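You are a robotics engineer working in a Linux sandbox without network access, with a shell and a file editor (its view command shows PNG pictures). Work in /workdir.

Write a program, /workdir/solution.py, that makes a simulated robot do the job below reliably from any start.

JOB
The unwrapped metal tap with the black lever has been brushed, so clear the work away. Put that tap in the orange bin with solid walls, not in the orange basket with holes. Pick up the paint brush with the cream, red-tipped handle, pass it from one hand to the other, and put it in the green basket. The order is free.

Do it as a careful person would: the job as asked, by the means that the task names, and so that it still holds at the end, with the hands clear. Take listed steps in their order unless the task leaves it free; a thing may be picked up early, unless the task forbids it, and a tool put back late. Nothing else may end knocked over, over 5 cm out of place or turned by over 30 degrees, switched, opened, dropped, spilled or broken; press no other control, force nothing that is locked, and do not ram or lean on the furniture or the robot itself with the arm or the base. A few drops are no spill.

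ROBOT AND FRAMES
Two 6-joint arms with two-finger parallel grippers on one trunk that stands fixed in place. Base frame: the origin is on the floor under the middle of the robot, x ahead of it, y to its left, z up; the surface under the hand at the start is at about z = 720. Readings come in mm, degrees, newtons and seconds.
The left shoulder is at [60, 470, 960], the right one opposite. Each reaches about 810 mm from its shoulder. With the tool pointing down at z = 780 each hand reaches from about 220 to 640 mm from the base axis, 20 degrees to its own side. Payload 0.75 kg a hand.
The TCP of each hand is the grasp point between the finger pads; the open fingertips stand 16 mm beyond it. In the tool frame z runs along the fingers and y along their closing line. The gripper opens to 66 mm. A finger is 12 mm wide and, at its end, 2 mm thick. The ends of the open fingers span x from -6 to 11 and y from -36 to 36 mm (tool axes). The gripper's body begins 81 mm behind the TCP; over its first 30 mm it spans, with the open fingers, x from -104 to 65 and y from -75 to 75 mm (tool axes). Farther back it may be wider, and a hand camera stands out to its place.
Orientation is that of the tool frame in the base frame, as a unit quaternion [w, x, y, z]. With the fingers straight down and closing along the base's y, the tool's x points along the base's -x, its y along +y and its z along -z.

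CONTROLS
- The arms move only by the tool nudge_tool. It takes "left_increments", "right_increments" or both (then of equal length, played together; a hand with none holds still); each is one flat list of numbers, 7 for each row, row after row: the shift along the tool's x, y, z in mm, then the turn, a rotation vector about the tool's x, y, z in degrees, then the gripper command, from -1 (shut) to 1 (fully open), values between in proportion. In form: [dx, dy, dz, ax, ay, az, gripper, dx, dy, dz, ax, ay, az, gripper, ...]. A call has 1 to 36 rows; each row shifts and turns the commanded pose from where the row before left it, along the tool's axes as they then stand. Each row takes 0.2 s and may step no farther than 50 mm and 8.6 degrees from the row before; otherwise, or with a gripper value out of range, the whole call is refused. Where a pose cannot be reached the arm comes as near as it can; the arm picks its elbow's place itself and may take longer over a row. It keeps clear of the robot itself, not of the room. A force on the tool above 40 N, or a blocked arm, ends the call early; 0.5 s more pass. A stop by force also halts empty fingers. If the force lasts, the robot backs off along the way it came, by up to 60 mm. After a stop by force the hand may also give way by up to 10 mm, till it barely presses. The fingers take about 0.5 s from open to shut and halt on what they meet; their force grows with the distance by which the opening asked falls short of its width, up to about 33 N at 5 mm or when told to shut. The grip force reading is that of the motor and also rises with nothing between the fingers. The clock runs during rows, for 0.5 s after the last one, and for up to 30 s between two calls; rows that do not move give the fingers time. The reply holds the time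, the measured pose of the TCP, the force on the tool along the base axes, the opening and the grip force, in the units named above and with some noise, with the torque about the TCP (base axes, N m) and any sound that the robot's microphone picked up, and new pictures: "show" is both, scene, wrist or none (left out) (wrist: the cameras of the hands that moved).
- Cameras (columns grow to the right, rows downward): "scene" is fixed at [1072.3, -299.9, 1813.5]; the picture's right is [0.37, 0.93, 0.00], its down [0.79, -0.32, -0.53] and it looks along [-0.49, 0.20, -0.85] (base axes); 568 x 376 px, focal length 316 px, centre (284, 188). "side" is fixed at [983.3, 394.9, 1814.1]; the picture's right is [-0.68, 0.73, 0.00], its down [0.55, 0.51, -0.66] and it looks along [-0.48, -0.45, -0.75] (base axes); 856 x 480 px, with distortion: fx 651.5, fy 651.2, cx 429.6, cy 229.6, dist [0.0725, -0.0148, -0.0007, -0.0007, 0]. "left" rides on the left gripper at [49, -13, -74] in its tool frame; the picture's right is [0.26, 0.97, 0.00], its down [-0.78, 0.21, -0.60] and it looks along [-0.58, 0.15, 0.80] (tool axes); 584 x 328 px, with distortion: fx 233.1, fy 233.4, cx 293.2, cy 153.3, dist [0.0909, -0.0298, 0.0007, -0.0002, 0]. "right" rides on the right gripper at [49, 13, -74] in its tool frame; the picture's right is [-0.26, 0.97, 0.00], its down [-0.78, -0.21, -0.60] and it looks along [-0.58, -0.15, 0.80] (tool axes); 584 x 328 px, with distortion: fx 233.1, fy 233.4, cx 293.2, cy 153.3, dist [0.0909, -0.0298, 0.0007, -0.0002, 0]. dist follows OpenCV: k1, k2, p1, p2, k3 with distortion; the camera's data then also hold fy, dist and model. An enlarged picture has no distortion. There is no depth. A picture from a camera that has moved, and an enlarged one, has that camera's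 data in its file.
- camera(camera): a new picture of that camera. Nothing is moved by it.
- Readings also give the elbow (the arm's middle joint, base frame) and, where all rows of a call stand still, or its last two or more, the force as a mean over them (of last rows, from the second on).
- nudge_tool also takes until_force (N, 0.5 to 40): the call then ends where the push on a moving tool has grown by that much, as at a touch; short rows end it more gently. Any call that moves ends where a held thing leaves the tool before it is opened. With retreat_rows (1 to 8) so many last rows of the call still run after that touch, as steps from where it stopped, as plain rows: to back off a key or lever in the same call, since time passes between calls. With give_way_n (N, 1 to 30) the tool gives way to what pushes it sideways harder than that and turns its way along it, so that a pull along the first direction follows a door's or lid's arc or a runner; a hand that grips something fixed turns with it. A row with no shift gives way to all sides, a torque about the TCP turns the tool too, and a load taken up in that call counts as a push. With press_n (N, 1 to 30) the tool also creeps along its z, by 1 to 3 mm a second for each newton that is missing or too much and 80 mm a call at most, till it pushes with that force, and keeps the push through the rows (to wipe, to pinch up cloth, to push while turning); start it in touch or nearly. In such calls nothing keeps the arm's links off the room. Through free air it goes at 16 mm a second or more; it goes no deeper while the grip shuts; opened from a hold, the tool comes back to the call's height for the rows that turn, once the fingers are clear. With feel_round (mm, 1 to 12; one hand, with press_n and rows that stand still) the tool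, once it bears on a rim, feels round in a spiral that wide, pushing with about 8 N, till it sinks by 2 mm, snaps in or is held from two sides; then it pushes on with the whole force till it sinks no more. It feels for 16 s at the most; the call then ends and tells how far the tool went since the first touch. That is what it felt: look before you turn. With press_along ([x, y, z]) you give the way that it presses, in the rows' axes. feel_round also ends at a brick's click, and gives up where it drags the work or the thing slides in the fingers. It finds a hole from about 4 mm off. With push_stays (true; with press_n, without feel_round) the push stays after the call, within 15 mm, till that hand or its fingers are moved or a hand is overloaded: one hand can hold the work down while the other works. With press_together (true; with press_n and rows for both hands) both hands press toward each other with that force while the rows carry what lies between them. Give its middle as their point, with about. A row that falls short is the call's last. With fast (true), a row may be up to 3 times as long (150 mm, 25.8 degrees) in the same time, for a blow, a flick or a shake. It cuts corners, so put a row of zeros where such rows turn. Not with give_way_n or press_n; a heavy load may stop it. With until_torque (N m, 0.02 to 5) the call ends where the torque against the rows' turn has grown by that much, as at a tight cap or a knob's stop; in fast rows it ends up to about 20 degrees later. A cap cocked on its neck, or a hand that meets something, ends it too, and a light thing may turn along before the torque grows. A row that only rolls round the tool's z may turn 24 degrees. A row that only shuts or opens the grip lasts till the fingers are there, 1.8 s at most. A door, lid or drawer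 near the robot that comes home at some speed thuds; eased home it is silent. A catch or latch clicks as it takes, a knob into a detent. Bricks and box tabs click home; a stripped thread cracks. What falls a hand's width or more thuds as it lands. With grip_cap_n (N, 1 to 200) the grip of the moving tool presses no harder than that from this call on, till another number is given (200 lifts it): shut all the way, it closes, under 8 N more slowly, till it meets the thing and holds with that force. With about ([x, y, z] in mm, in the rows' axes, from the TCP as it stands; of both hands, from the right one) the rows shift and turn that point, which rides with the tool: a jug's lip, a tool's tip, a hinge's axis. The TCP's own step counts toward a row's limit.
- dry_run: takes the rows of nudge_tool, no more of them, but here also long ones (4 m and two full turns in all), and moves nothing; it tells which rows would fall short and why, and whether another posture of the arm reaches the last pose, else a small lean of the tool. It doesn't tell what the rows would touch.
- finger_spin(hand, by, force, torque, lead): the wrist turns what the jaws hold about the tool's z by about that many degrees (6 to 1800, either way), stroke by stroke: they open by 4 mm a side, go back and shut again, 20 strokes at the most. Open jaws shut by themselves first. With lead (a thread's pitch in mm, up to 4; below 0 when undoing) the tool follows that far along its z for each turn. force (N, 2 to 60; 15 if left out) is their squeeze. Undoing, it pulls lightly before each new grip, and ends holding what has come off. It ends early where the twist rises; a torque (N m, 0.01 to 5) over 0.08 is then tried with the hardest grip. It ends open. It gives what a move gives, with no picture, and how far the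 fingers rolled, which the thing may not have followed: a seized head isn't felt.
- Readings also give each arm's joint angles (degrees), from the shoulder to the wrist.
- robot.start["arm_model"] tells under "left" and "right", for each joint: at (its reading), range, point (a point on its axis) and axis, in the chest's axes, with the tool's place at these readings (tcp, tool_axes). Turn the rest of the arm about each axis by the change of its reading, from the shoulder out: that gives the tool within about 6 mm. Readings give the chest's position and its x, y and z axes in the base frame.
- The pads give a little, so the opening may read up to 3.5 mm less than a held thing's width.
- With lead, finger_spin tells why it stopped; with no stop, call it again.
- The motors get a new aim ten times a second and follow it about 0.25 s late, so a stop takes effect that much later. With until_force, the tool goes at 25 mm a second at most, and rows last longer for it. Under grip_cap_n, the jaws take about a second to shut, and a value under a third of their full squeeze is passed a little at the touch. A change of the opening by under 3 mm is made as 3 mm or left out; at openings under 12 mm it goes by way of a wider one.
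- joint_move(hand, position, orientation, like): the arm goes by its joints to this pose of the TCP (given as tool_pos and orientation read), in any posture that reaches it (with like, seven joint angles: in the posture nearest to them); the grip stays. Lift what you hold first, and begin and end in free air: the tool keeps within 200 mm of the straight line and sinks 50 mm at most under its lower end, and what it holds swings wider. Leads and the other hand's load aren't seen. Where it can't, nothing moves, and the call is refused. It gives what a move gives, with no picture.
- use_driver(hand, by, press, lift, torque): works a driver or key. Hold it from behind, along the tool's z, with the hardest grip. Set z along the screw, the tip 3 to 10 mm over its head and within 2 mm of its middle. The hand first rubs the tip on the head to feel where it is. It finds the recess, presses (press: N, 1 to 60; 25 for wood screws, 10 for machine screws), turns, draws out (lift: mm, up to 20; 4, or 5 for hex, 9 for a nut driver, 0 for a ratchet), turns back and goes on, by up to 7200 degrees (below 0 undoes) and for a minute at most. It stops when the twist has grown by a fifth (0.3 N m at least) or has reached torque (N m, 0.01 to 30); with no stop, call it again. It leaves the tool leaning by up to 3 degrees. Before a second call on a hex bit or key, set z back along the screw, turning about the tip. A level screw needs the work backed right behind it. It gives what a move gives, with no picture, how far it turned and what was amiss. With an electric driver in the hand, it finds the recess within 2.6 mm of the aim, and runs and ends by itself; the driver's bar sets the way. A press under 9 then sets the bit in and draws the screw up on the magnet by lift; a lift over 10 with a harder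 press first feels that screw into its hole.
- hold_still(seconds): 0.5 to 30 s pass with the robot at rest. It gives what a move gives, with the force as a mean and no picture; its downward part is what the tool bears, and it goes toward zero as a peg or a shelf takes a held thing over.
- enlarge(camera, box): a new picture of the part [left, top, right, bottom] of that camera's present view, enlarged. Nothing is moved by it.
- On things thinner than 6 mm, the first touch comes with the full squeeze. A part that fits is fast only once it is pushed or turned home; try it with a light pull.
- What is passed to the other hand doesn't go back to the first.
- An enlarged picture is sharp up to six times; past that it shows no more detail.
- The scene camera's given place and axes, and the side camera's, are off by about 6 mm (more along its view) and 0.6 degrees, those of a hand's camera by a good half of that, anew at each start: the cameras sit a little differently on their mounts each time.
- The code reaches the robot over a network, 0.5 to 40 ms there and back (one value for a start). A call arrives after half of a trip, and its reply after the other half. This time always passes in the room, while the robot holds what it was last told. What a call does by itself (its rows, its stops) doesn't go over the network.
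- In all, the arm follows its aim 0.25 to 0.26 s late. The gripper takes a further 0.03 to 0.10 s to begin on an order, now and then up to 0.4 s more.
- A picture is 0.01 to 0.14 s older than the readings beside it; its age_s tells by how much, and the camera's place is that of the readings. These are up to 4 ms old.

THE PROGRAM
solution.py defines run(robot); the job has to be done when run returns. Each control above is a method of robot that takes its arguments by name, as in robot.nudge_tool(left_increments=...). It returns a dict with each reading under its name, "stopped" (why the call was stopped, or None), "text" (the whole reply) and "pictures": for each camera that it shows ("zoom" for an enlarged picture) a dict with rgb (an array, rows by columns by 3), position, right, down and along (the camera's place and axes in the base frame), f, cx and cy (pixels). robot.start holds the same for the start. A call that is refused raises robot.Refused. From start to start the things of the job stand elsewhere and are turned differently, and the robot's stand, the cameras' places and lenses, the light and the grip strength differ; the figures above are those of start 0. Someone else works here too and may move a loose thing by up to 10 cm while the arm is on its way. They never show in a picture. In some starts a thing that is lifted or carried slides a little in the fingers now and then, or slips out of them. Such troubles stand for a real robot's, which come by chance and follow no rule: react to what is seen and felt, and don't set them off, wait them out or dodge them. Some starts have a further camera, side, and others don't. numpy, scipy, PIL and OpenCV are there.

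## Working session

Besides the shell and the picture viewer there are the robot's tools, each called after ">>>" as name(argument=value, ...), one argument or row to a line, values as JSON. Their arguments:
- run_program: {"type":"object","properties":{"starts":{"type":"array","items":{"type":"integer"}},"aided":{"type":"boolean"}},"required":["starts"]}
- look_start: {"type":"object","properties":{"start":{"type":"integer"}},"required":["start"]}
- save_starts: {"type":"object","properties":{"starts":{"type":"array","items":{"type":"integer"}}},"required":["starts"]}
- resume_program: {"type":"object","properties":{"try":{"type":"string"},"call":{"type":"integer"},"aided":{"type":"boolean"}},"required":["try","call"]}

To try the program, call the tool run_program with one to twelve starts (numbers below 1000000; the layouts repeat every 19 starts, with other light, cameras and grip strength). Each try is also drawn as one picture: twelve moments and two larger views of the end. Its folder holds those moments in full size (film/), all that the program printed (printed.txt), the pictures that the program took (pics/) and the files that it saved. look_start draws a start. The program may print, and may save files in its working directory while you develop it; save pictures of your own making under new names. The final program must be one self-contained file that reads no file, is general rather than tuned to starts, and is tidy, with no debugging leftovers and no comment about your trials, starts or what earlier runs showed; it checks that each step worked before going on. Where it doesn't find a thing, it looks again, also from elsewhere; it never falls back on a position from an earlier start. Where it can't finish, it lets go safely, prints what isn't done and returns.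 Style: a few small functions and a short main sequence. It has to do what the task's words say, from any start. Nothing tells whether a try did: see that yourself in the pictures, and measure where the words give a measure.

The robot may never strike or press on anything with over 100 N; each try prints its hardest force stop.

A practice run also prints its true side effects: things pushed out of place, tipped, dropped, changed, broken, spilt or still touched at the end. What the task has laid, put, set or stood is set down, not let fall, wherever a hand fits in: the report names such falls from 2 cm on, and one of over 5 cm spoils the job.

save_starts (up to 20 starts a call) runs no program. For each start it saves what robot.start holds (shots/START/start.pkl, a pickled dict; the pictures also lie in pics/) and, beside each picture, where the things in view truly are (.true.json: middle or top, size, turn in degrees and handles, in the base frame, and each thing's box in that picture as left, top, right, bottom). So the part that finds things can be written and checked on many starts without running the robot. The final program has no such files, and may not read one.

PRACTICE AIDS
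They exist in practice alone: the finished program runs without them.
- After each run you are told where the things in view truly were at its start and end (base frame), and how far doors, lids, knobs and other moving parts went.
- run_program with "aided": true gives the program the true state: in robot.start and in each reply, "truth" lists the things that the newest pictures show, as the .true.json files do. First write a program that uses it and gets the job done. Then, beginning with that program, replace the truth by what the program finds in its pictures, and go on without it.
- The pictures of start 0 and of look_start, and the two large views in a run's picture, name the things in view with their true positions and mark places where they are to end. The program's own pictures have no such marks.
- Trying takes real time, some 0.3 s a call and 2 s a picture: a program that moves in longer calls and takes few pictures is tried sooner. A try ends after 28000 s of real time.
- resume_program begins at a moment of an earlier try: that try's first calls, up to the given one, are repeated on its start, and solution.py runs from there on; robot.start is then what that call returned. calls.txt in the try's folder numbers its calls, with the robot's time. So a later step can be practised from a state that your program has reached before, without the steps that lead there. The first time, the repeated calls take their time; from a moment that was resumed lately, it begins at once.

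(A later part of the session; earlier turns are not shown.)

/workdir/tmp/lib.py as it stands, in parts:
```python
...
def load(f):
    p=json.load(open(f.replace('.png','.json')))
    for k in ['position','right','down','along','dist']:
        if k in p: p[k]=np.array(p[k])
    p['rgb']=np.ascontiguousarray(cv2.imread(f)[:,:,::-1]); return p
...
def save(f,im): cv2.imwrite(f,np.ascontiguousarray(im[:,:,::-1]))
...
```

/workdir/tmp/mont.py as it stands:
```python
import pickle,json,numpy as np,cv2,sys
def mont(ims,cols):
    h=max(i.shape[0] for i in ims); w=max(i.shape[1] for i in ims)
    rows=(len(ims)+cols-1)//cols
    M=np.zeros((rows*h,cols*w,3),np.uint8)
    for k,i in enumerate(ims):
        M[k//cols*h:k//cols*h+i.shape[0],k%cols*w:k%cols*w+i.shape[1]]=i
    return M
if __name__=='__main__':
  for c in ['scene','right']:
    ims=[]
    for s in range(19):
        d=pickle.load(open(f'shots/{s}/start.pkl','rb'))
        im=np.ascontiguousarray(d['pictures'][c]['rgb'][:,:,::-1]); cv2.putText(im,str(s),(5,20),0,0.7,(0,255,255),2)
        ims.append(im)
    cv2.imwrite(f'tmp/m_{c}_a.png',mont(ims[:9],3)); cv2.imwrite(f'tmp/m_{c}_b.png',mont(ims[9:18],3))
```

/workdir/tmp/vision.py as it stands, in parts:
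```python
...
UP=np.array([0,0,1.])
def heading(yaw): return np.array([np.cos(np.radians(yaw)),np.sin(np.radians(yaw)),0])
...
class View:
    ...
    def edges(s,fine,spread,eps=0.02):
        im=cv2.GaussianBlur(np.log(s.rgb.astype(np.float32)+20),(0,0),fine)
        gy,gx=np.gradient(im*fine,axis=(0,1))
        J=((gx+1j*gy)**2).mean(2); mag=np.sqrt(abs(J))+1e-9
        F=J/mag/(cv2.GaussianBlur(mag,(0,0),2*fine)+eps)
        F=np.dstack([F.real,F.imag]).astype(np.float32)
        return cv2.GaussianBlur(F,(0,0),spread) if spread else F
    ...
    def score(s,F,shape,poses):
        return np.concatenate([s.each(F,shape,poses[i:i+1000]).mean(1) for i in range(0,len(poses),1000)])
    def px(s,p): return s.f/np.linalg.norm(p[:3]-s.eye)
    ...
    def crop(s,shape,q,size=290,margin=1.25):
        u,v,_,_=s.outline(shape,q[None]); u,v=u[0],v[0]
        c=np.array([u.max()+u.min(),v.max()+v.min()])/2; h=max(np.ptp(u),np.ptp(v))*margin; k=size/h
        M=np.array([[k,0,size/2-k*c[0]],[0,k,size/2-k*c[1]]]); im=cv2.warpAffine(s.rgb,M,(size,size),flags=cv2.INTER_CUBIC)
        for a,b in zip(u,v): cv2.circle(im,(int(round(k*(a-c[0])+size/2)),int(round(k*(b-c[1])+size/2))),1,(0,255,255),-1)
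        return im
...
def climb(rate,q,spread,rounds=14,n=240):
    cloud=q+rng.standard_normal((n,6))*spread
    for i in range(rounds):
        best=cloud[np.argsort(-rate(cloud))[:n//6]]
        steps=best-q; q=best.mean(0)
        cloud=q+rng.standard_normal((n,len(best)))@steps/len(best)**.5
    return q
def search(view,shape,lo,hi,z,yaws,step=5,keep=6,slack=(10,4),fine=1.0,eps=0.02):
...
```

>>> run_program(
  starts=[38,39,40,41,42,43,44,45,46,47,48,49],
  aided=true,
)

```text
start 38: the program ran to its end; ended at 58 s after 57 calls; force stops 0; side effects: brush is still touched; picture: runs/007_start38/film.png
truly, at the start (base frame, mm): black-lever tap middle [446.0, -266.0, 733.0], turned 125.0 degrees; parts bin middle [773.0, -334.0, 887.0], turned -93.0 degrees; paint brush middle [377.0, -82.0, 726.0], turned -171.0 degrees; plastic basket middle [348.0, 247.0, 769.0], turned 179.0 degrees; black-lever tap handle middle [401.0, -276.0, 729.0], turned to 0.0 degrees (shut 0.0, open 90.0)
truly, at the end (base frame, mm): black-lever tap middle [446.0, -266.0, 733.0], turned 125.0 degrees; parts bin middle [773.0, -334.0, 887.0], turned -93.0 degrees; paint brush middle [388.0, -73.0, 910.0], turned -123.0 degrees; plastic basket middle [348.0, 247.0, 769.0], turned 179.0 degrees; black-lever tap handle middle [401.0, -276.0, 729.0], turned to 0.0 degrees (shut 0.0, open 90.0); soap dish middle [674.0, -131.0, 863.0], turned -88.0 degrees; sleeved brass tap middle [706.0, -131.0, 897.0], turned 84.0 degrees; sleeved round-knob tap middle [733.0, -113.0, 935.0], turned -19.0 degrees; sleeved red-dot chrome tap middle [726.0, -134.0, 861.0], turned 93.0 degrees; sleeved lime-handled tap middle [709.0, -201.0, 888.0], turned 177.0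 degrees; hinge leaf middle [681.0, -314.0, 831.0], turned to -0.0 degrees (shut 0.0, open 175.0); sleeved yellow-handled tap middle [777.0, -130.0, 915.0], turned 64.0 degrees; butt hinge middle [697.0, -315.0, 845.0], turned -94.0 degrees; butt hinge middle [700.0, -315.0, 838.0], turned -93.0 degrees; sleeved blue-dot chrome tap middle [778.0, -137.0, 877.0], turned -89.0 degrees; small bag of hinges middle [696.0, -325.0, 837.0]
truly, parts that move: black-lever tap handle turns from 0 (shut) to 90 (open) degrees: 0 at the start, 0 to 0 on the way, 0 at the end; ball valve handle turns from 0 (shut) to 90 (open) degrees: 0 at the start, 0 to 0 on the way, 0 at the end; hinge leaf turns from 0 (shut) to 175 (open) degrees: -0 at the start, -0 to -0 on the way, -0 at the end; hinge leaf turns from 0 (shut) to 175 (open) degrees: -0 at the start, -0 to -0 on the way, -0 at the end; hinge leaf turns from 0 (shut) to 175 (open) degrees: 0 at the start, 0 to 0 on the way, 0 at the end; hinge leaf turns from 0 (shut) to 175 (open) degrees: -0 at the start, -0 to -0 on the way, -0 at the end; hinge leaf turns from 0 (shut) to 175 (open) degrees: 2.2 at the start, 2.2 to 2.2 on the way, 2.2 at the end

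start 39: the program ran to its end; ended at 60 s after 58 calls; force stops 0; side effects: brush is still touched; picture: runs/007_start39/film.png
truly, at the start (base frame, mm): black-lever tap middle [433.0, -318.0, 733.0], turned -179.0 degrees; parts bin middle [773.0, -334.0, 887.0], turned -93.0 degrees; paint brush middle [423.0, -153.0, 726.0], turned 169.0 degrees; plastic basket middle [365.0, 330.0, 769.0], turned 2.0 degrees
truly, at the end (base frame, mm): black-lever tap middle [433.0, -318.0, 734.0], turned -179.0 degrees; parts bin middle [773.0, -334.0, 887.0], turned -93.0 degrees; paint brush middle [415.0, -98.0, 937.0], turned 60.0 degrees; plastic basket middle [365.0, 330.0, 769.0], turned 2.0 degrees; soap dish middle [674.0, -131.0, 863.0], turned -88.0 degrees; sleeved brass tap middle [706.0, -131.0, 897.0], turned 84.0 degrees; black-lever tap handle middle [416.0, -361.0, 729.0], turned to 0.0 degrees (shut 0.0, open 90.0); sleeved lime-handled tap middle [709.0, -201.0, 888.0], turned 177.0 degrees; sleeved red-dot chrome tap middle [726.0, -134.0, 861.0], turned 93.0 degrees; sleeved round-knob tap middle [733.0, -113.0, 935.0], turned -19.0 degrees; hinge leaf middle [681.0, -314.0, 831.0], turned to -0.0 degrees (shut 0.0, open 175.0); butt hinge middle [697.0, -315.0, 845.0], turned -94.0 degrees; butt hinge middle [700.0, -315.0, 838.0], turned -93.0 degrees; sleeved yellow-handled tap middle [777.0, -130.0, 915.0], turned 64.0 degrees; small bag of hinges middle [696.0, -325.0, 837.0]; butt hinge middle [705.0, -315.0, 831.0], turned -93.0 degrees
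truly, parts that move: black-lever tap handle turns from 0 (shut) to 90 (open) degrees: 0 at the start, 0 to 0 on the way, 0 at the end; ball valve handle turns from 0 (shut) to 90 (open) degrees: 0 at the start, 0 to 0 on the way, 0 at the end; hinge leaf turns from 0 (shut) to 175 (open) degrees: -0 at the start, -0 to -0 on the way, -0 at the end

start 40: the program ran to its end; ended at 59 s after 57 calls; force stops 0; side effects: brush is still touched; picture: runs/007_start40/film.png
truly, at the start (base frame, mm): black-lever tap middle [369.0, -329.0, 733.0], turned 128.0 degrees; parts bin middle [773.0, -334.0, 887.0], turned -93.0 degrees; paint brush middle [418.0, -178.0, 726.0], turned -171.0 degrees; plastic basket middle [376.0, 228.0, 769.0], turned -169.0 degrees; black-lever tap handle middle [324.0, -342.0, 729.0], turned to 0.0 degrees (shut 0.0, open 90.0)
truly, at the end (base frame, mm): black-lever tap middle [369.0, -329.0, 734.0], turned 128.0 degrees; parts bin middle [773.0, -334.0, 887.0], turned -93.0 degrees; paint brush middle [400.0, -77.0, 926.0], turned -78.0 degrees; plastic basket middle [376.0, 228.0, 769.0], turned -169.0 degrees; soap dish middle [674.0, -131.0, 863.0], turned -88.0 degrees; black-lever tap handle middle [324.0, -342.0, 729.0], turned to 0.0 degrees (shut 0.0, open 90.0); sleeved brass tap middle [706.0, -131.0, 897.0], turned 84.0 degrees; sleeved red-dot chrome tap middle [726.0, -134.0, 861.0], turned 93.0 degrees; sleeved lime-handled tap middle [709.0, -201.0, 888.0], turned 177.0 degrees; sleeved round-knob tap middle [733.0, -113.0, 935.0], turned -19.0 degrees; hinge leaf middle [681.0, -314.0, 831.0], turned to -0.0 degrees (shut 0.0, open 175.0); butt hinge middle [697.0, -315.0, 845.0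], turned -94.0 degrees; butt hinge middle [700.0, -315.0, 838.0], turned -93.0 degrees; small bag of hinges middle [696.0, -325.0, 837.0]; butt hinge middle [705.0, -315.0, 831.0], turned -93.0 degrees; sleeved yellow-handled tap middle [777.0, -130.0, 915.0], turned 64.0 degrees
truly, parts that move: black-lever tap handle turns from 0 (shut) to 90 (open) degrees: 0 at the start, 0 to 0 on the way, 0 at the end; ball valve handle turns from 0 (shut) to 90 (open) degrees: 0 at the start, 0 to 0 on the way, 0 at the end; hinge leaf turns from 0 (shut) to 175 (open) degrees: -0 at the start, -0 to -0 on the way, -0 at the end; hinge leaf turns from 0 (shut) to 175 (open) degrees: -0 at the start, -0 to -0 on the way, -0 at the end; hinge leaf turns from 0 (shut) to 175 (open) degrees: 0 at the start, 0 to 0 on the way, 0 at the end; hinge leaf turns from 0 (shut) to 175 (open) degrees: -0 at the start, -0 to -0 on the way, -0 at the end; hinge leaf turns from 0 (shut) to 175 (open) degrees: 2.2 at the start, 2.2 to 2.2 on the way, 2.2 at the end

start 41: the program ran to its end; ended at 64 s after 56 calls; force stops 0; side effects: brush is still touched; picture: runs/007_start41/film.png
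truly, at the start (base frame, mm): black-lever tap middle [467.0, -320.0, 733.0], turned -153.0 degrees; parts bin middle [773.0, -384.0, 887.0], turned -93.0 degrees; paint brush middle [358.0, -146.0, 726.0], turned 44.0 degrees; plastic basket middle [354.0, 178.0, 769.0], turned 3.0 degrees
truly, at the end (base frame, mm): black-lever tap middle [467.0, -320.0, 733.0], turned -153.0 degrees; parts bin middle [773.0, -384.0, 887.0], turned -93.0 degrees; paint brush middle [382.0, -76.0, 907.0], turned -42.0 degrees; plastic basket middle [354.0, 179.0, 769.0], turned 3.0 degrees; soap dish middle [674.0, -181.0, 863.0], turned -88.0 degrees; black-lever tap handle middle [471.0, -366.0, 729.0], turned to 0.0 degrees (shut 0.0, open 90.0); sleeved brass tap middle [706.0, -181.0, 897.0], turned 84.0 degrees; sleeved red-dot chrome tap middle [726.0, -184.0, 861.0], turned 93.0 degrees; sleeved round-knob tap middle [733.0, -163.0, 935.0], turned -19.0 degrees; sleeved lime-handled tap middle [709.0, -251.0, 888.0], turned 177.0 degrees; sleeved yellow-handled tap middle [777.0, -180.0, 915.0], turned 64.0 degrees; sleeved blue-dot chrome tap middle [778.0, -187.0, 877.0], turned -89.0 degrees; valve box lid middle [781.0, -192.0, 856.0], turned to -0.0 degrees (shut 0.0, open 170.0); butt hinge middle [697.0, -365.0, 845.0], turned -94.0 degrees; parts bin middle [776.0, -193.0, 887.0], turned -91.0 degrees; small bag of hinges middle [696.0, -375.0, 837.0]
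truly, parts that move: ball valve handle turns from 0 (shut) to 90 (open) degrees: 0 at the start, 0 to 0 on the way, 0 at the end; black-lever tap handle turns from 0 (shut) to 90 (open) degrees: 0 at the start, 0 to 0 on the way, 0 at the end; hinge leaf turns from 0 (shut) to 175 (open) degrees: -0 at the start, -0 to -0 on the way, -0 at the end; valve box lid turns from 0 (shut) to 170 (open) degrees: -0 at the start, -0 to -0 on the way, -0 at the end

start 42: the program ran to its end; ended at 60 s after 57 calls; force stops 0; side effects: brush is still touched; picture: runs/007_start42/film.png
truly, at the start (base frame, mm): black-lever tap middle [458.0, -342.0, 733.0], turned -140.0 degrees; parts bin middle [773.0, -384.0, 887.0], turned -93.0 degrees; paint brush middle [427.0, -79.0, 726.0], turned 151.0 degrees; plastic basket middle [381.0, 336.0, 769.0], turned 176.0 degrees
truly, at the end (base frame, mm): black-lever tap middle [458.0, -342.0, 733.0], turned -140.0 degrees; parts bin middle [773.0, -384.0, 887.0], turned -93.0 degrees; paint brush middle [407.0, -88.0, 920.0], turned 34.0 degrees; plastic basket middle [381.0, 336.0, 769.0], turned 176.0 degrees; soap dish middle [674.0, -181.0, 863.0], turned -88.0 degrees; sleeved brass tap middle [706.0, -181.0, 897.0], turned 84.0 degrees; sleeved red-dot chrome tap middle [726.0, -184.0, 861.0], turned 93.0 degrees; black-lever tap handle middle [472.0, -386.0, 729.0], turned to 0.0 degrees (shut 0.0, open 90.0); sleeved round-knob tap middle [733.0, -163.0, 935.0], turned -19.0 degrees; sleeved lime-handled tap middle [709.0, -251.0, 888.0], turned 177.0 degrees; sleeved yellow-handled tap middle [777.0, -180.0, 915.0], turned 64.0 degrees; hinge leaf middle [681.0, -364.0, 831.0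], turned to -0.0 degrees (shut 0.0, open 175.0); sleeved blue-dot chrome tap middle [778.0, -187.0, 877.0], turned -89.0 degrees; valve box lid middle [781.0, -192.0, 856.0], turned to -0.0 degrees (shut 0.0, open 170.0); butt hinge middle [697.0, -365.0, 845.0], turned -94.0 degrees; parts bin middle [776.0, -193.0, 887.0], turned -91.0 degrees
truly, parts that move: ball valve handle turns from 0 (shut) to 90 (open) degrees: 0 at the start, 0 to 0 on the way, 0 at the end; black-lever tap handle turns from 0 (shut) to 90 (open) degrees: 0 at the start, 0 to 0 on the way, 0 at the end; hinge leaf turns from 0 (shut) to 175 (open) degrees: -0 at the start, -0 to -0 on the way, -0 at the end; valve box lid turns from 0 (shut) to 170 (open) degrees: -0 at the start, -0 to -0 on the way, -0 at the end

start 43: the program ran to its end; ended at 62 s after 56 calls; force stops 0; side effects: brush is still touched; picture: runs/007_start43/film.png
truly, at the start (base frame, mm): black-lever tap middle [372.0, -316.0, 733.0], turned 16.0 degrees; parts bin middle [773.0, -334.0, 887.0], turned -93.0 degrees; paint brush middle [419.0, -27.0, 726.0], turned 60.0 degrees; plastic basket middle [391.0, 373.0, 769.0], turned -166.0 degrees
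truly, at the end (base frame, mm): black-lever tap middle [372.0, -316.0, 733.0], turned 16.0 degrees; parts bin middle [773.0, -334.0, 887.0], turned -93.0 degrees; paint brush middle [391.0, -83.0, 915.0], turned 72.0 degrees; plastic basket middle [391.0, 373.0, 769.0], turned -166.0 degrees; black-lever tap handle middle [377.0, -270.0, 729.0], turned to 0.0 degrees (shut 0.0, open 90.0); soap dish middle [674.0, -131.0, 863.0], turned -88.0 degrees; sleeved brass tap middle [706.0, -131.0, 897.0], turned 84.0 degrees; sleeved round-knob tap middle [733.0, -113.0, 935.0], turned -19.0 degrees; sleeved red-dot chrome tap middle [726.0, -134.0, 861.0], turned 93.0 degrees; sleeved lime-handled tap middle [709.0, -201.0, 888.0], turned 177.0 degrees; hinge leaf middle [681.0, -314.0, 831.0], turned to -0.0 degrees (shut 0.0, open 175.0); sleeved yellow-handled tap middle [777.0, -130.0, 915.0], turned 64.0 degrees; butt hinge middle [697.0, -315.0, 845.0], turned -94.0 degrees; butt hinge middle [700.0, -315.0, 838.0], turned -93.0 degrees; small bag of hinges middle [696.0, -325.0, 837.0]; sleeved blue-dot chrome tap middle [778.0, -137.0, 877.0], turned -89.0 degrees
truly, parts that move: ball valve handle turns from 0 (shut) to 90 (open) degrees: 0 at the start, 0 to 0 on the way, 0 at the end; black-lever tap handle turns from 0 (shut) to 90 (open) degrees: 0 at the start, 0 to 0 on the way, 0 at the end; hinge leaf turns from 0 (shut) to 175 (open) degrees: -0 at the start, -0 to -0 on the way, -0 at the end; valve box lid turns from 0 (shut) to 170 (open) degrees: -0 at the start, -0 to -0 on the way, -0 at the end

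start 44: the program ran to its end; ended at 60 s after 57 calls; force stops 0; side effects: brush is still touched; picture: runs/007_start44/film.png
truly, at the start (base frame, mm): black-lever tap middle [459.0, -223.0, 733.0], turned -41.0 degrees; parts bin middle [773.0, -335.0, 887.0], turned -93.0 degrees; paint brush middle [375.0, -78.0, 726.0], turned 30.0 degrees; plastic basket middle [400.0, 252.0, 769.0], turned -2.0 degrees
truly, at the end (base frame, mm): black-lever tap middle [459.0, -223.0, 734.0], turned -41.0 degrees; parts bin middle [773.0, -335.0, 887.0], turned -93.0 degrees; paint brush middle [385.0, -71.0, 918.0], turned -99.0 degrees; plastic basket middle [400.0, 252.0, 769.0], turned -2.0 degrees; black-lever tap handle middle [501.0, -202.0, 729.0], turned to 0.0 degrees (shut 0.0, open 90.0); soap dish middle [674.0, -131.0, 863.0], turned -88.0 degrees; sleeved brass tap middle [706.0, -131.0, 897.0], turned 84.0 degrees; sleeved round-knob tap middle [733.0, -114.0, 935.0], turned -19.0 degrees; sleeved red-dot chrome tap middle [726.0, -134.0, 861.0], turned 93.0 degrees; sleeved lime-handled tap middle [709.0, -201.0, 888.0], turned 177.0 degrees; sleeved yellow-handled tap middle [777.0, -130.0, 915.0], turned 64.0 degrees; hinge leaf middle [681.0, -314.0, 831.0], turned to -0.0 degrees (shut 0.0, open 175.0); sleeved blue-dot chrome tap middle [778.0, -137.0, 877.0], turned -89.0 degrees; valve box lid middle [781.0, -143.0, 856.0], turned to -0.0 degrees (shut 0.0, open 170.0); butt hinge middle [697.0, -315.0, 845.0], turned -94.0 degrees; butt hinge middle [700.0, -315.0, 838.0], turned -93.0 degrees
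truly, parts that move: ball valve handle turns from 0 (shut) to 90 (open) degrees: 0 at the start, 0 to 0 on the way, 0 at the end; black-lever tap handle turns from 0 (shut) to 90 (open) degrees: 0 at the start, 0 to 0 on the way, 0 at the end; hinge leaf turns from 0 (shut) to 175 (open) degrees: -0 at the start, -0 to -0 on the way, -0 at the end; hinge leaf turns from 0 (shut) to 175 (open) degrees: -0 at the start, -0 to -0 on the way, -0 at the end; hinge leaf turns from 0 (shut) to 175 (open) degrees: 0 at the start, 0 to 0 on the way, 0 at the end; hinge leaf turns from 0 (shut) to 175 (open) degrees: -0 at the start, -0 to -0 on the way, -0 at the end; hinge leaf turns from 0 (shut) to 175 (open) degrees: 2.2 at the start, 2.2 to 2.2 on the way, 2.2 at the end; valve box lid turns from 0 (shut) to 170 (open) degrees: -0 at the start, -0 to -0 on the way, -0 at the end

start 45: the program ran to its end; ended at 59 s after 57 calls; force stops 0; side effects: brush is still touched; picture: runs/007_start45/film.png
truly, at the start (base frame, mm): black-lever tap middle [305.0, -299.0, 734.0], turned 90.0 degrees; parts bin middle [773.0, -334.0, 887.0], turned -93.0 degrees; paint brush middle [427.0, -209.0, 726.0], turned 73.0 degrees; plastic basket middle [390.0, 291.0, 769.0], turned -163.0 degrees; black-lever tap handle middle [262.0, -282.0, 729.0], turned to -0.0 degrees (shut 0.0, open 90.0)
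truly, at the end (base frame, mm): black-lever tap middle [305.0, -299.0, 734.0], turned 90.0 degrees; parts bin middle [773.0, -334.0, 887.0], turned -93.0 degrees; paint brush middle [390.0, -78.0, 911.0], turned -78.0 degrees; plastic basket middle [390.0, 291.0, 769.0], turned -163.0 degrees; black-lever tap handle middle [262.0, -282.0, 729.0], turned to -0.0 degrees (shut 0.0, open 90.0); soap dish middle [674.0, -131.0, 863.0], turned -88.0 degrees; sleeved brass tap middle [706.0, -131.0, 897.0], turned 84.0 degrees; sleeved lime-handled tap middle [709.0, -201.0, 888.0], turned 177.0 degrees; sleeved round-knob tap middle [733.0, -113.0, 935.0], turned -19.0 degrees; hinge leaf middle [681.0, -314.0, 831.0], turned to -0.0 degrees (shut 0.0, open 175.0); butt hinge middle [697.0, -315.0, 845.0], turned -94.0 degrees; butt hinge middle [700.0, -315.0, 838.0], turned -93.0 degrees; small bag of hinges middle [696.0, -325.0, 837.0]; butt hinge middle [705.0, -315.0, 831.0], turned -93.0 degrees; sleeved yellow-handled tap middle [777.0, -130.0, 915.0], turned 64.0 degrees; ball valve middle [388.0, -460.0, 738.0], turned -90.0 degrees
truly, parts that move: black-lever tap handle turns from 0 (shut) to 90 (open) degrees: -0 at the start, -0 to -0 on the way, -0 at the end; ball valve handle turns from 0 (shut) to 90 (open) degrees: 0 at the start, 0 to 0 on the way, 0 at the end; hinge leaf turns from 0 (shut) to 175 (open) degrees: -0 at the start, -0 to -0 on the way, -0 at the end

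start 46: the program ran to its end; ended at 62 s after 57 calls; force stops 0; side effects: brush is still touched; picture: runs/007_start46/film.png
truly, at the start (base frame, mm): black-lever tap middle [346.0, -337.0, 733.0], turned -146.0 degrees; parts bin middle [773.0, -335.0, 887.0], turned -93.0 degrees; paint brush middle [391.0, -138.0, 726.0], turned 34.0 degrees; plastic basket middle [386.0, 247.0, 769.0], turned -20.0 degrees
truly, at the end (base frame, mm): black-lever tap middle [346.0, -337.0, 733.0], turned -146.0 degrees; parts bin middle [773.0, -335.0, 887.0], turned -93.0 degrees; paint brush middle [383.0, -72.0, 910.0], turned -86.0 degrees; plastic basket middle [386.0, 247.0, 769.0], turned -20.0 degrees; soap dish middle [674.0, -131.0, 863.0], turned -88.0 degrees; sleeved brass tap middle [706.0, -131.0, 897.0], turned 84.0 degrees; black-lever tap handle middle [356.0, -382.0, 729.0], turned to 0.0 degrees (shut 0.0, open 90.0); sleeved round-knob tap middle [733.0, -114.0, 935.0], turned -19.0 degrees; sleeved red-dot chrome tap middle [726.0, -134.0, 861.0], turned 93.0 degrees; sleeved lime-handled tap middle [709.0, -201.0, 888.0], turned 177.0 degrees; hinge leaf middle [681.0, -314.0, 831.0], turned to -0.0 degrees (shut 0.0, open 175.0); sleeved yellow-handled tap middle [777.0, -130.0, 915.0], turned 64.0 degrees; butt hinge middle [697.0, -315.0, 845.0], turned -94.0 degrees; sleeved blue-dot chrome tap middle [778.0, -137.0, 877.0], turned -89.0 degrees; butt hinge middle [700.0, -315.0, 838.0], turned -93.0 degrees; valve box lid middle [781.0, -143.0, 856.0], turned to -0.0 degrees (shut 0.0, open 170.0)
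truly, parts that move: black-lever tap handle turns from 0 (shut) to 90 (open) degrees: 0 at the start, 0 to 0 on the way, 0 at the end; ball valve handle turns from 0 (shut) to 90 (open) degrees: 0 at the start, 0 to 0 on the way, 0 at the end; hinge leaf turns from 0 (shut) to 175 (open) degrees: -0 at the start, -0 to -0 on the way, -0 at the end; valve box lid turns from 0 (shut) to 170 (open) degrees: -0 at the start, -0 to -0 on the way, -0 at the end

start 47: the program ran to its end; ended at 55 s after 56 calls; force stops 0; side effects: brush is still touched; picture: runs/007_start47/film.png
truly, at the start (base frame, mm): black-lever tap middle [350.0, -346.0, 733.0], turned -137.0 degrees; parts bin middle [773.0, -334.0, 887.0], turned -93.0 degrees; paint brush middle [422.0, -14.0, 726.0], turned -172.0 degrees; plastic basket middle [372.0, 321.0, 769.0], turned -10.0 degrees
truly, at the end (base frame, mm): black-lever tap middle [350.0, -346.0, 733.0], turned -137.0 degrees; parts bin middle [773.0, -334.0, 887.0], turned -93.0 degrees; paint brush middle [407.0, -90.0, 928.0], turned 49.0 degrees; plastic basket middle [372.0, 321.0, 769.0], turned -10.0 degrees; soap dish middle [674.0, -131.0, 863.0], turned -88.0 degrees; sleeved brass tap middle [706.0, -131.0, 897.0], turned 84.0 degrees; sleeved red-dot chrome tap middle [726.0, -134.0, 861.0], turned 93.0 degrees; sleeved lime-handled tap middle [709.0, -201.0, 888.0], turned 177.0 degrees; black-lever tap handle middle [366.0, -390.0, 729.0], turned to 0.0 degrees (shut 0.0, open 90.0); sleeved round-knob tap middle [733.0, -113.0, 935.0], turned -19.0 degrees; hinge leaf middle [681.0, -314.0, 831.0], turned to -0.0 degrees (shut 0.0, open 175.0); butt hinge middle [697.0,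 -315.0, 845.0], turned -94.0 degrees; butt hinge middle [700.0, -315.0, 838.0], turned -93.0 degrees; small bag of hinges middle [696.0, -325.0, 837.0]; butt hinge middle [705.0, -315.0, 831.0], turned -93.0 degrees; butt hinge middle [706.0, -315.0, 824.0], turned -91.0 degrees
truly, parts that move: black-lever tap handle turns from 0 (shut) to 90 (open) degrees: 0 at the start, 0 to 0 on the way, 0 at the end; ball valve handle turns from 0 (shut) to 90 (open) degrees: 0 at the start, 0 to 0 on the way, 0 at the end; hinge leaf turns from 0 (shut) to 175 (open) degrees: -0 at the start, -0 to -0 on the way, -0 at the end; valve box lid turns from 0 (shut) to 170 (open) degrees: -0 at the start, -0 to -0 on the way, -0 at the end

start 48: the program ran to its end; ended at 61 s after 56 calls; force stops 0; side effects: brush is still touched; picture: runs/007_start48/film.png
truly, at the start (base frame, mm): black-lever tap middle [354.0, -271.0, 733.0], turned 63.0 degrees; parts bin middle [773.0, -335.0, 887.0], turned -93.0 degrees; paint brush middle [348.0, -76.0, 726.0], turned 39.0 degrees; plastic basket middle [410.0, 276.0, 769.0], turned -172.0 degrees
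truly, at the end (base frame, mm): black-lever tap middle [354.0, -271.0, 733.0], turned 63.0 degrees; parts bin middle [773.0, -335.0, 887.0], turned -93.0 degrees; paint brush middle [393.0, -73.0, 915.0], turned -131.0 degrees; plastic basket middle [410.0, 276.0, 769.0], turned -172.0 degrees; black-lever tap handle middle [324.0, -236.0, 729.0], turned to 0.0 degrees (shut 0.0, open 90.0); soap dish middle [674.0, -131.0, 863.0], turned -88.0 degrees; sleeved brass tap middle [706.0, -131.0, 897.0], turned 84.0 degrees; sleeved round-knob tap middle [733.0, -114.0, 935.0], turned -19.0 degrees; sleeved red-dot chrome tap middle [726.0, -134.0, 861.0], turned 93.0 degrees; sleeved lime-handled tap middle [709.0, -201.0, 888.0], turned 177.0 degrees; hinge leaf middle [681.0, -314.0, 831.0], turned to -0.0 degrees (shut 0.0, open 175.0); sleeved yellow-handled tap middle [777.0, -130.0, 915.0], turned 64.0 degrees; butt hinge middle [697.0, -315.0, 845.0], turned -94.0 degrees; sleeved blue-dot chrome tap middle [778.0, -137.0, 877.0], turned -89.0 degrees; butt hinge middle [700.0, -315.0, 838.0], turned -93.0 degrees; valve box lid middle [781.0, -143.0, 856.0], turned to -0.0 degrees (shut 0.0, open 170.0)
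truly, parts that move: ball valve handle turns from 0 (shut) to 90 (open) degrees: 0 at the start, 0 to 0 on the way, 0 at the end; black-lever tap handle turns from 0 (shut) to 90 (open) degrees: 0 at the start, 0 to 0 on the way, 0 at the end; hinge leaf turns from 0 (shut) to 175 (open) degrees: -0 at the start, -0 to -0 on the way, -0 at the end; valve box lid turns from 0 (shut) to 170 (open) degrees: -0 at the start, -0 to -0 on the way, -0 at the end

start 49: the program ran to its end; ended at 55 s after 57 calls; force stops 0; side effects: brush is still touched; picture: runs/007_start49/film.png
truly, at the start (base frame, mm): black-lever tap middle [397.0, -224.0, 733.0], turned 78.0 degrees; parts bin middle [773.0, -334.0, 887.0], turned -93.0 degrees; paint brush middle [366.0, -12.0, 726.0], turned -140.0 degrees; plastic basket middle [394.0, 319.0, 769.0], turned -173.0 degrees; black-lever tap handle middle [359.0, -198.0, 729.0], turned to 0.0 degrees (shut 0.0, open 90.0)
truly, at the end (base frame, mm): black-lever tap middle [397.0, -224.0, 733.0], turned 78.0 degrees; parts bin middle [773.0, -334.0, 887.0], turned -93.0 degrees; paint brush middle [396.0, -81.0, 923.0], turned 180.0 degrees; plastic basket middle [394.0, 319.0, 769.0], turned -173.0 degrees; black-lever tap handle middle [359.0, -198.0, 729.0], turned to 0.0 degrees (shut 0.0, open 90.0); soap dish middle [674.0, -131.0, 863.0], turned -88.0 degrees; sleeved brass tap middle [706.0, -131.0, 897.0], turned 84.0 degrees; sleeved lime-handled tap middle [709.0, -201.0, 888.0], turned 177.0 degrees; sleeved round-knob tap middle [733.0, -113.0, 935.0], turned -19.0 degrees; hinge leaf middle [681.0, -314.0, 831.0], turned to -0.0 degrees (shut 0.0, open 175.0); butt hinge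 middle [697.0, -315.0, 845.0], turned -94.0 degrees; butt hinge middle [700.0, -315.0, 838.0], turned -93.0 degrees; small bag of hinges middle [696.0, -325.0, 837.0]; butt hinge middle [705.0, -315.0, 831.0], turned -93.0 degrees; sleeved yellow-handled tap middle [777.0, -130.0, 915.0], turned 64.0 degrees; sleeved blue-dot chrome tap middle [778.0, -137.0, 877.0], turned -89.0 degrees
truly, parts that move: black-lever tap handle turns from 0 (shut) to 90 (open) degrees: 0 at the start, 0 to 0 on the way, 0 at the end; ball valve handle turns from 0 (shut) to 90 (open) degrees: 0 at the start, 0 to 0 on the way, 0 at the end; hinge leaf turns from 0 (shut) to 175 (open) degrees: -0 at the start, -0 to -0 on the way, -0 at the end
```

```bash
cd /workdir/tmp && python -c "
from lib import *
ims=[]
for f in sorted(glob.glob('../runs/007_*/data.pkl')):
    D=pickle.load(open(f,'rb'))
    for k in ['tap_zoom','tap_near']:
        im=D[k]['rgb']; w=im.shape[1]; ims.append(im[:,w//2-145:w//2+145])
save('a.png',mont(ims,6))
"
```

```text
(no output)
```

View /workdir/tmp/a.png

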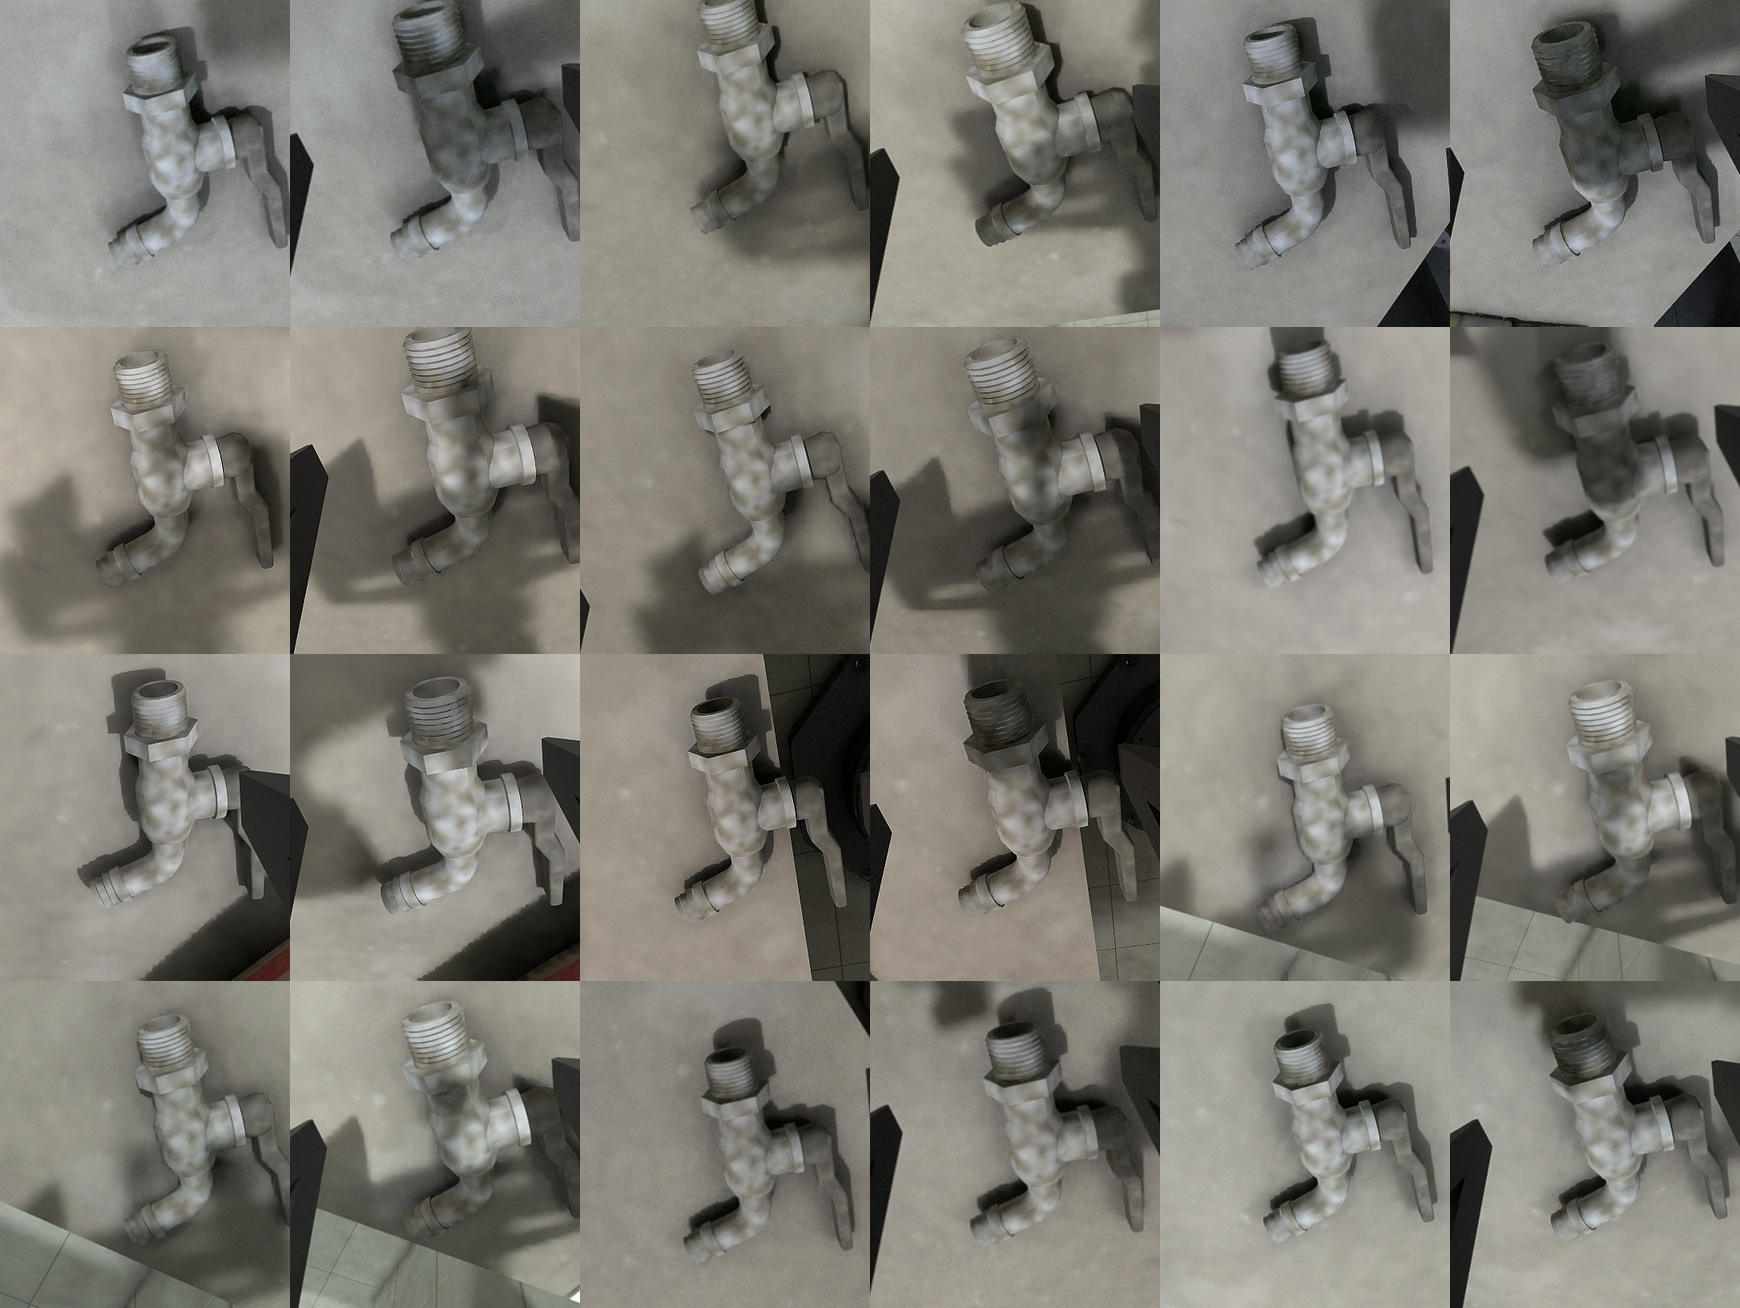

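```bash
cd /workdir/tmp && cat > m_tap.py <<'EOF'
from lib import *
from vision import *
import sys
def arch(x,y,r,yaw,sides=6):
    ang=np.radians(np.linspace(-60,60,sides//2+1)) if sides!=2 else np.radians([-60,0,60])
    return [(*(np.array([x,y,0])+r*np.sin(a)*heading(yaw+90)+r*np.cos(a)*UP),) for a in ang]
P0=dict(t0=-48,t1=-33,tr=10.3,h1=-26,hr=15,pr=10.5,p1=-12,br=13,b1=12,br1=11.5,s0=20,sr=8.2,s1x=30,s1y=-1,s2x=38,s2y=-7,s3x=43,s3y=-22,nr=9,n1x=47,n1y=-35,nr1=7.5,
  bo=10,c0=21,c1=24,cr=11,hub=8,hub1=35,l1x=18,l1y=35,l2x=29,l2y=40,l3x=61,l3y=40,lt=2.3,lh=6,l0y=34)
def model(P):
    globals().update(P)
    lever=lambda s,z:[(x,y+s*lt,z) for x,y in [(8,l0y),(l1x,l1y),(l2x,l2y),(l3x,l3y)]]
    ny=np.degrees(np.arctan2(n1y-s3y,n1x-s3x))
    L=[[(t0,0,0,tr),(t1,0,0,tr)],[(t1,0,0,hr*.9),(h1,0,0,hr*.9)],[(h1+2,0,0,pr),(p1,0,0,pr)],[(p1,-pr),(-3,-br),(5,-br),(b1,-br1)],
     [(b1,0,0,br1),(s0,0,0,sr),(s1x,s1y,0,sr),(s2x,s2y,0,sr),(s3x,s3y,0,sr)],[(s3x,s3y,0,nr),(n1x,n1y,0,nr1)],
     [(0,13,0,bo),(0,c1,0,bo)],[(0,c1,0,hub),(0,hub1,0,hub)],lever(1,lh),lever(-1,lh),
     *[arch(x,0,tr,0) for x in np.linspace(t0,t1,4)[:3]],arch(t1,0,hr,0,2),arch(h1,0,hr,0,2),arch(0,c0,cr,90),arch(0,c1,cr,90),arch(s3x,s3y,nr,ny),arch(n1x,n1y,nr1,ny)]
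    rows=[]
    global NS
    k=0
    for line in L:
        line=np.array([[*p,0,0][:4] for p in line],float)
        for a,b in zip(line,line[1:]):
            length=np.linalg.norm((b-a)[:3])
            if len(NS)<=k: NS.append(max(1,round(length/3)))
            n=NS[k]; k+=1
            for j in range(n):
                *p,r=a+(b-a)*(j+.5)/n
                rows+=[[*p,*(b-a)[:3]/length,s] for s in sorted({r,-r})]
    S=np.array(rows); R=Rot.from_rotvec([-4,4.5,0],degrees=True)
    S[:,:3]=R.apply(S[:,:3]); S[:,3:6]=R.apply(S[:,3:6])
    return S.astype(np.float32)
NS=[]
if __name__=='__main__':
    S=model(P0); obs=[]
    for f in sorted(glob.glob('../runs/007_*/data.pkl')):
        D=pickle.load(open(f,'rb'))
        for k in ['scene_a','side_a','tap_zoom','tap_near']:
            if k not in D: continue
            v=View(D[k]); t=D[k]['truth']['black-lever tap']; c=t['centre']-1.6*heading(t['yaw'])+6.5*heading(t['yaw']+90)
            slack=(10,4) if 'tap' in k else (3,1)
            s,q=search(v,S,c[:2]-45,c[:2]+45,733,t['yaw']+np.array([-6,0,6]),slack=slack,fine=.6,keep=3)[0]
            if s>.3: obs.append([v,v.edges(max(.7,.5*v.px(c)),0),q,slack,k])
    P=dict(P0)
    def total(P):
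        S=model(P); return np.mean([v.score(F,S,q[None])[0] for v,F,q,_,_ in obs])
    for it in range(7):
        cur=total(P)
        for k in P:
            for d in (1,-1,.4,-.4):
                Q=dict(P); Q[k]+=d; s=total(Q)
                if s>cur: P,cur=Q,s
        S=model(P)
        for o in obs:
            v,F,q,slack,_=o
            prior=lambda c:0.005*(((c[:,2]-733)/slack[0])**2+(c[:,4]**2+c[:,5]**2)/slack[1]**2)
            o[2]=climb(lambda c:v.score(F,S,c)-prior(c),q,[1,1,slack[0]/3,1,slack[1]/3,slack[1]/3],12)
        print(it,len(obs),cur,total(P))
    print({k:round(v,1) for k,v in P.items()})
    print('mean pose hand',np.mean([o[2] for o in obs if 'tap' in o[4]],0),np.std([o[2] for o in obs if 'tap' in o[4]],0))
    pickle.dump(P,open('tapP.pkl','wb'))
    save('a.png',mont([v.crop(S,q,430) for v,F,q,_,_ in obs[:12]],4))
EOF
time python m_tap.py
```

```text
0 48 0.5180034 0.5482235
1 48 0.5573301 0.5699474
2 48 0.57945365 0.58863896
3 48 0.5924856 0.59383285
4 48 0.5951546 0.5968086
5 48 0.59764785 0.59879476
6 48 0.60011166 0.6013468
{'t0': -48, 't1': -33, 'tr': 10.3, 'h1': -26, 'hr': 15, 'pr': 10.1, 'p1': -13.8, 'br': 12.6, 'b1': 13.8, 'br1': 11.1, 's0': 26.4, 'sr': 7.4, 's1x': 30.0, 's1y': -1, 's2x': 36.4, 's2y': -6.6, 's3x': 42.6, 's3y': -22, 'nr': 9.4, 'n1x': 47, 'n1y': -35.0, 'nr1': 7.5, 'bo': 10.8, 'c0': 20, 'c1': 24, 'cr': 11.4, 'hub': 8.8, 'hub1': 34.4, 'l1x': 17.4, 'l1y': 35.0, 'l2x': 32.2, 'l2y': 40, 'l3x': 51.6, 'l3y': 40.4, 'lt': 3.1, 'lh': 4.8, 'l0y': 34.4}
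mean pose hand [ 399.  -302.8  730.7  -25.4   -0.4   -0.6] [ 55.7  46.6   4.2 114.1   2.4   2.7]
real	0m24.292s
user	0m24.030s
sys	0m0.484s
```

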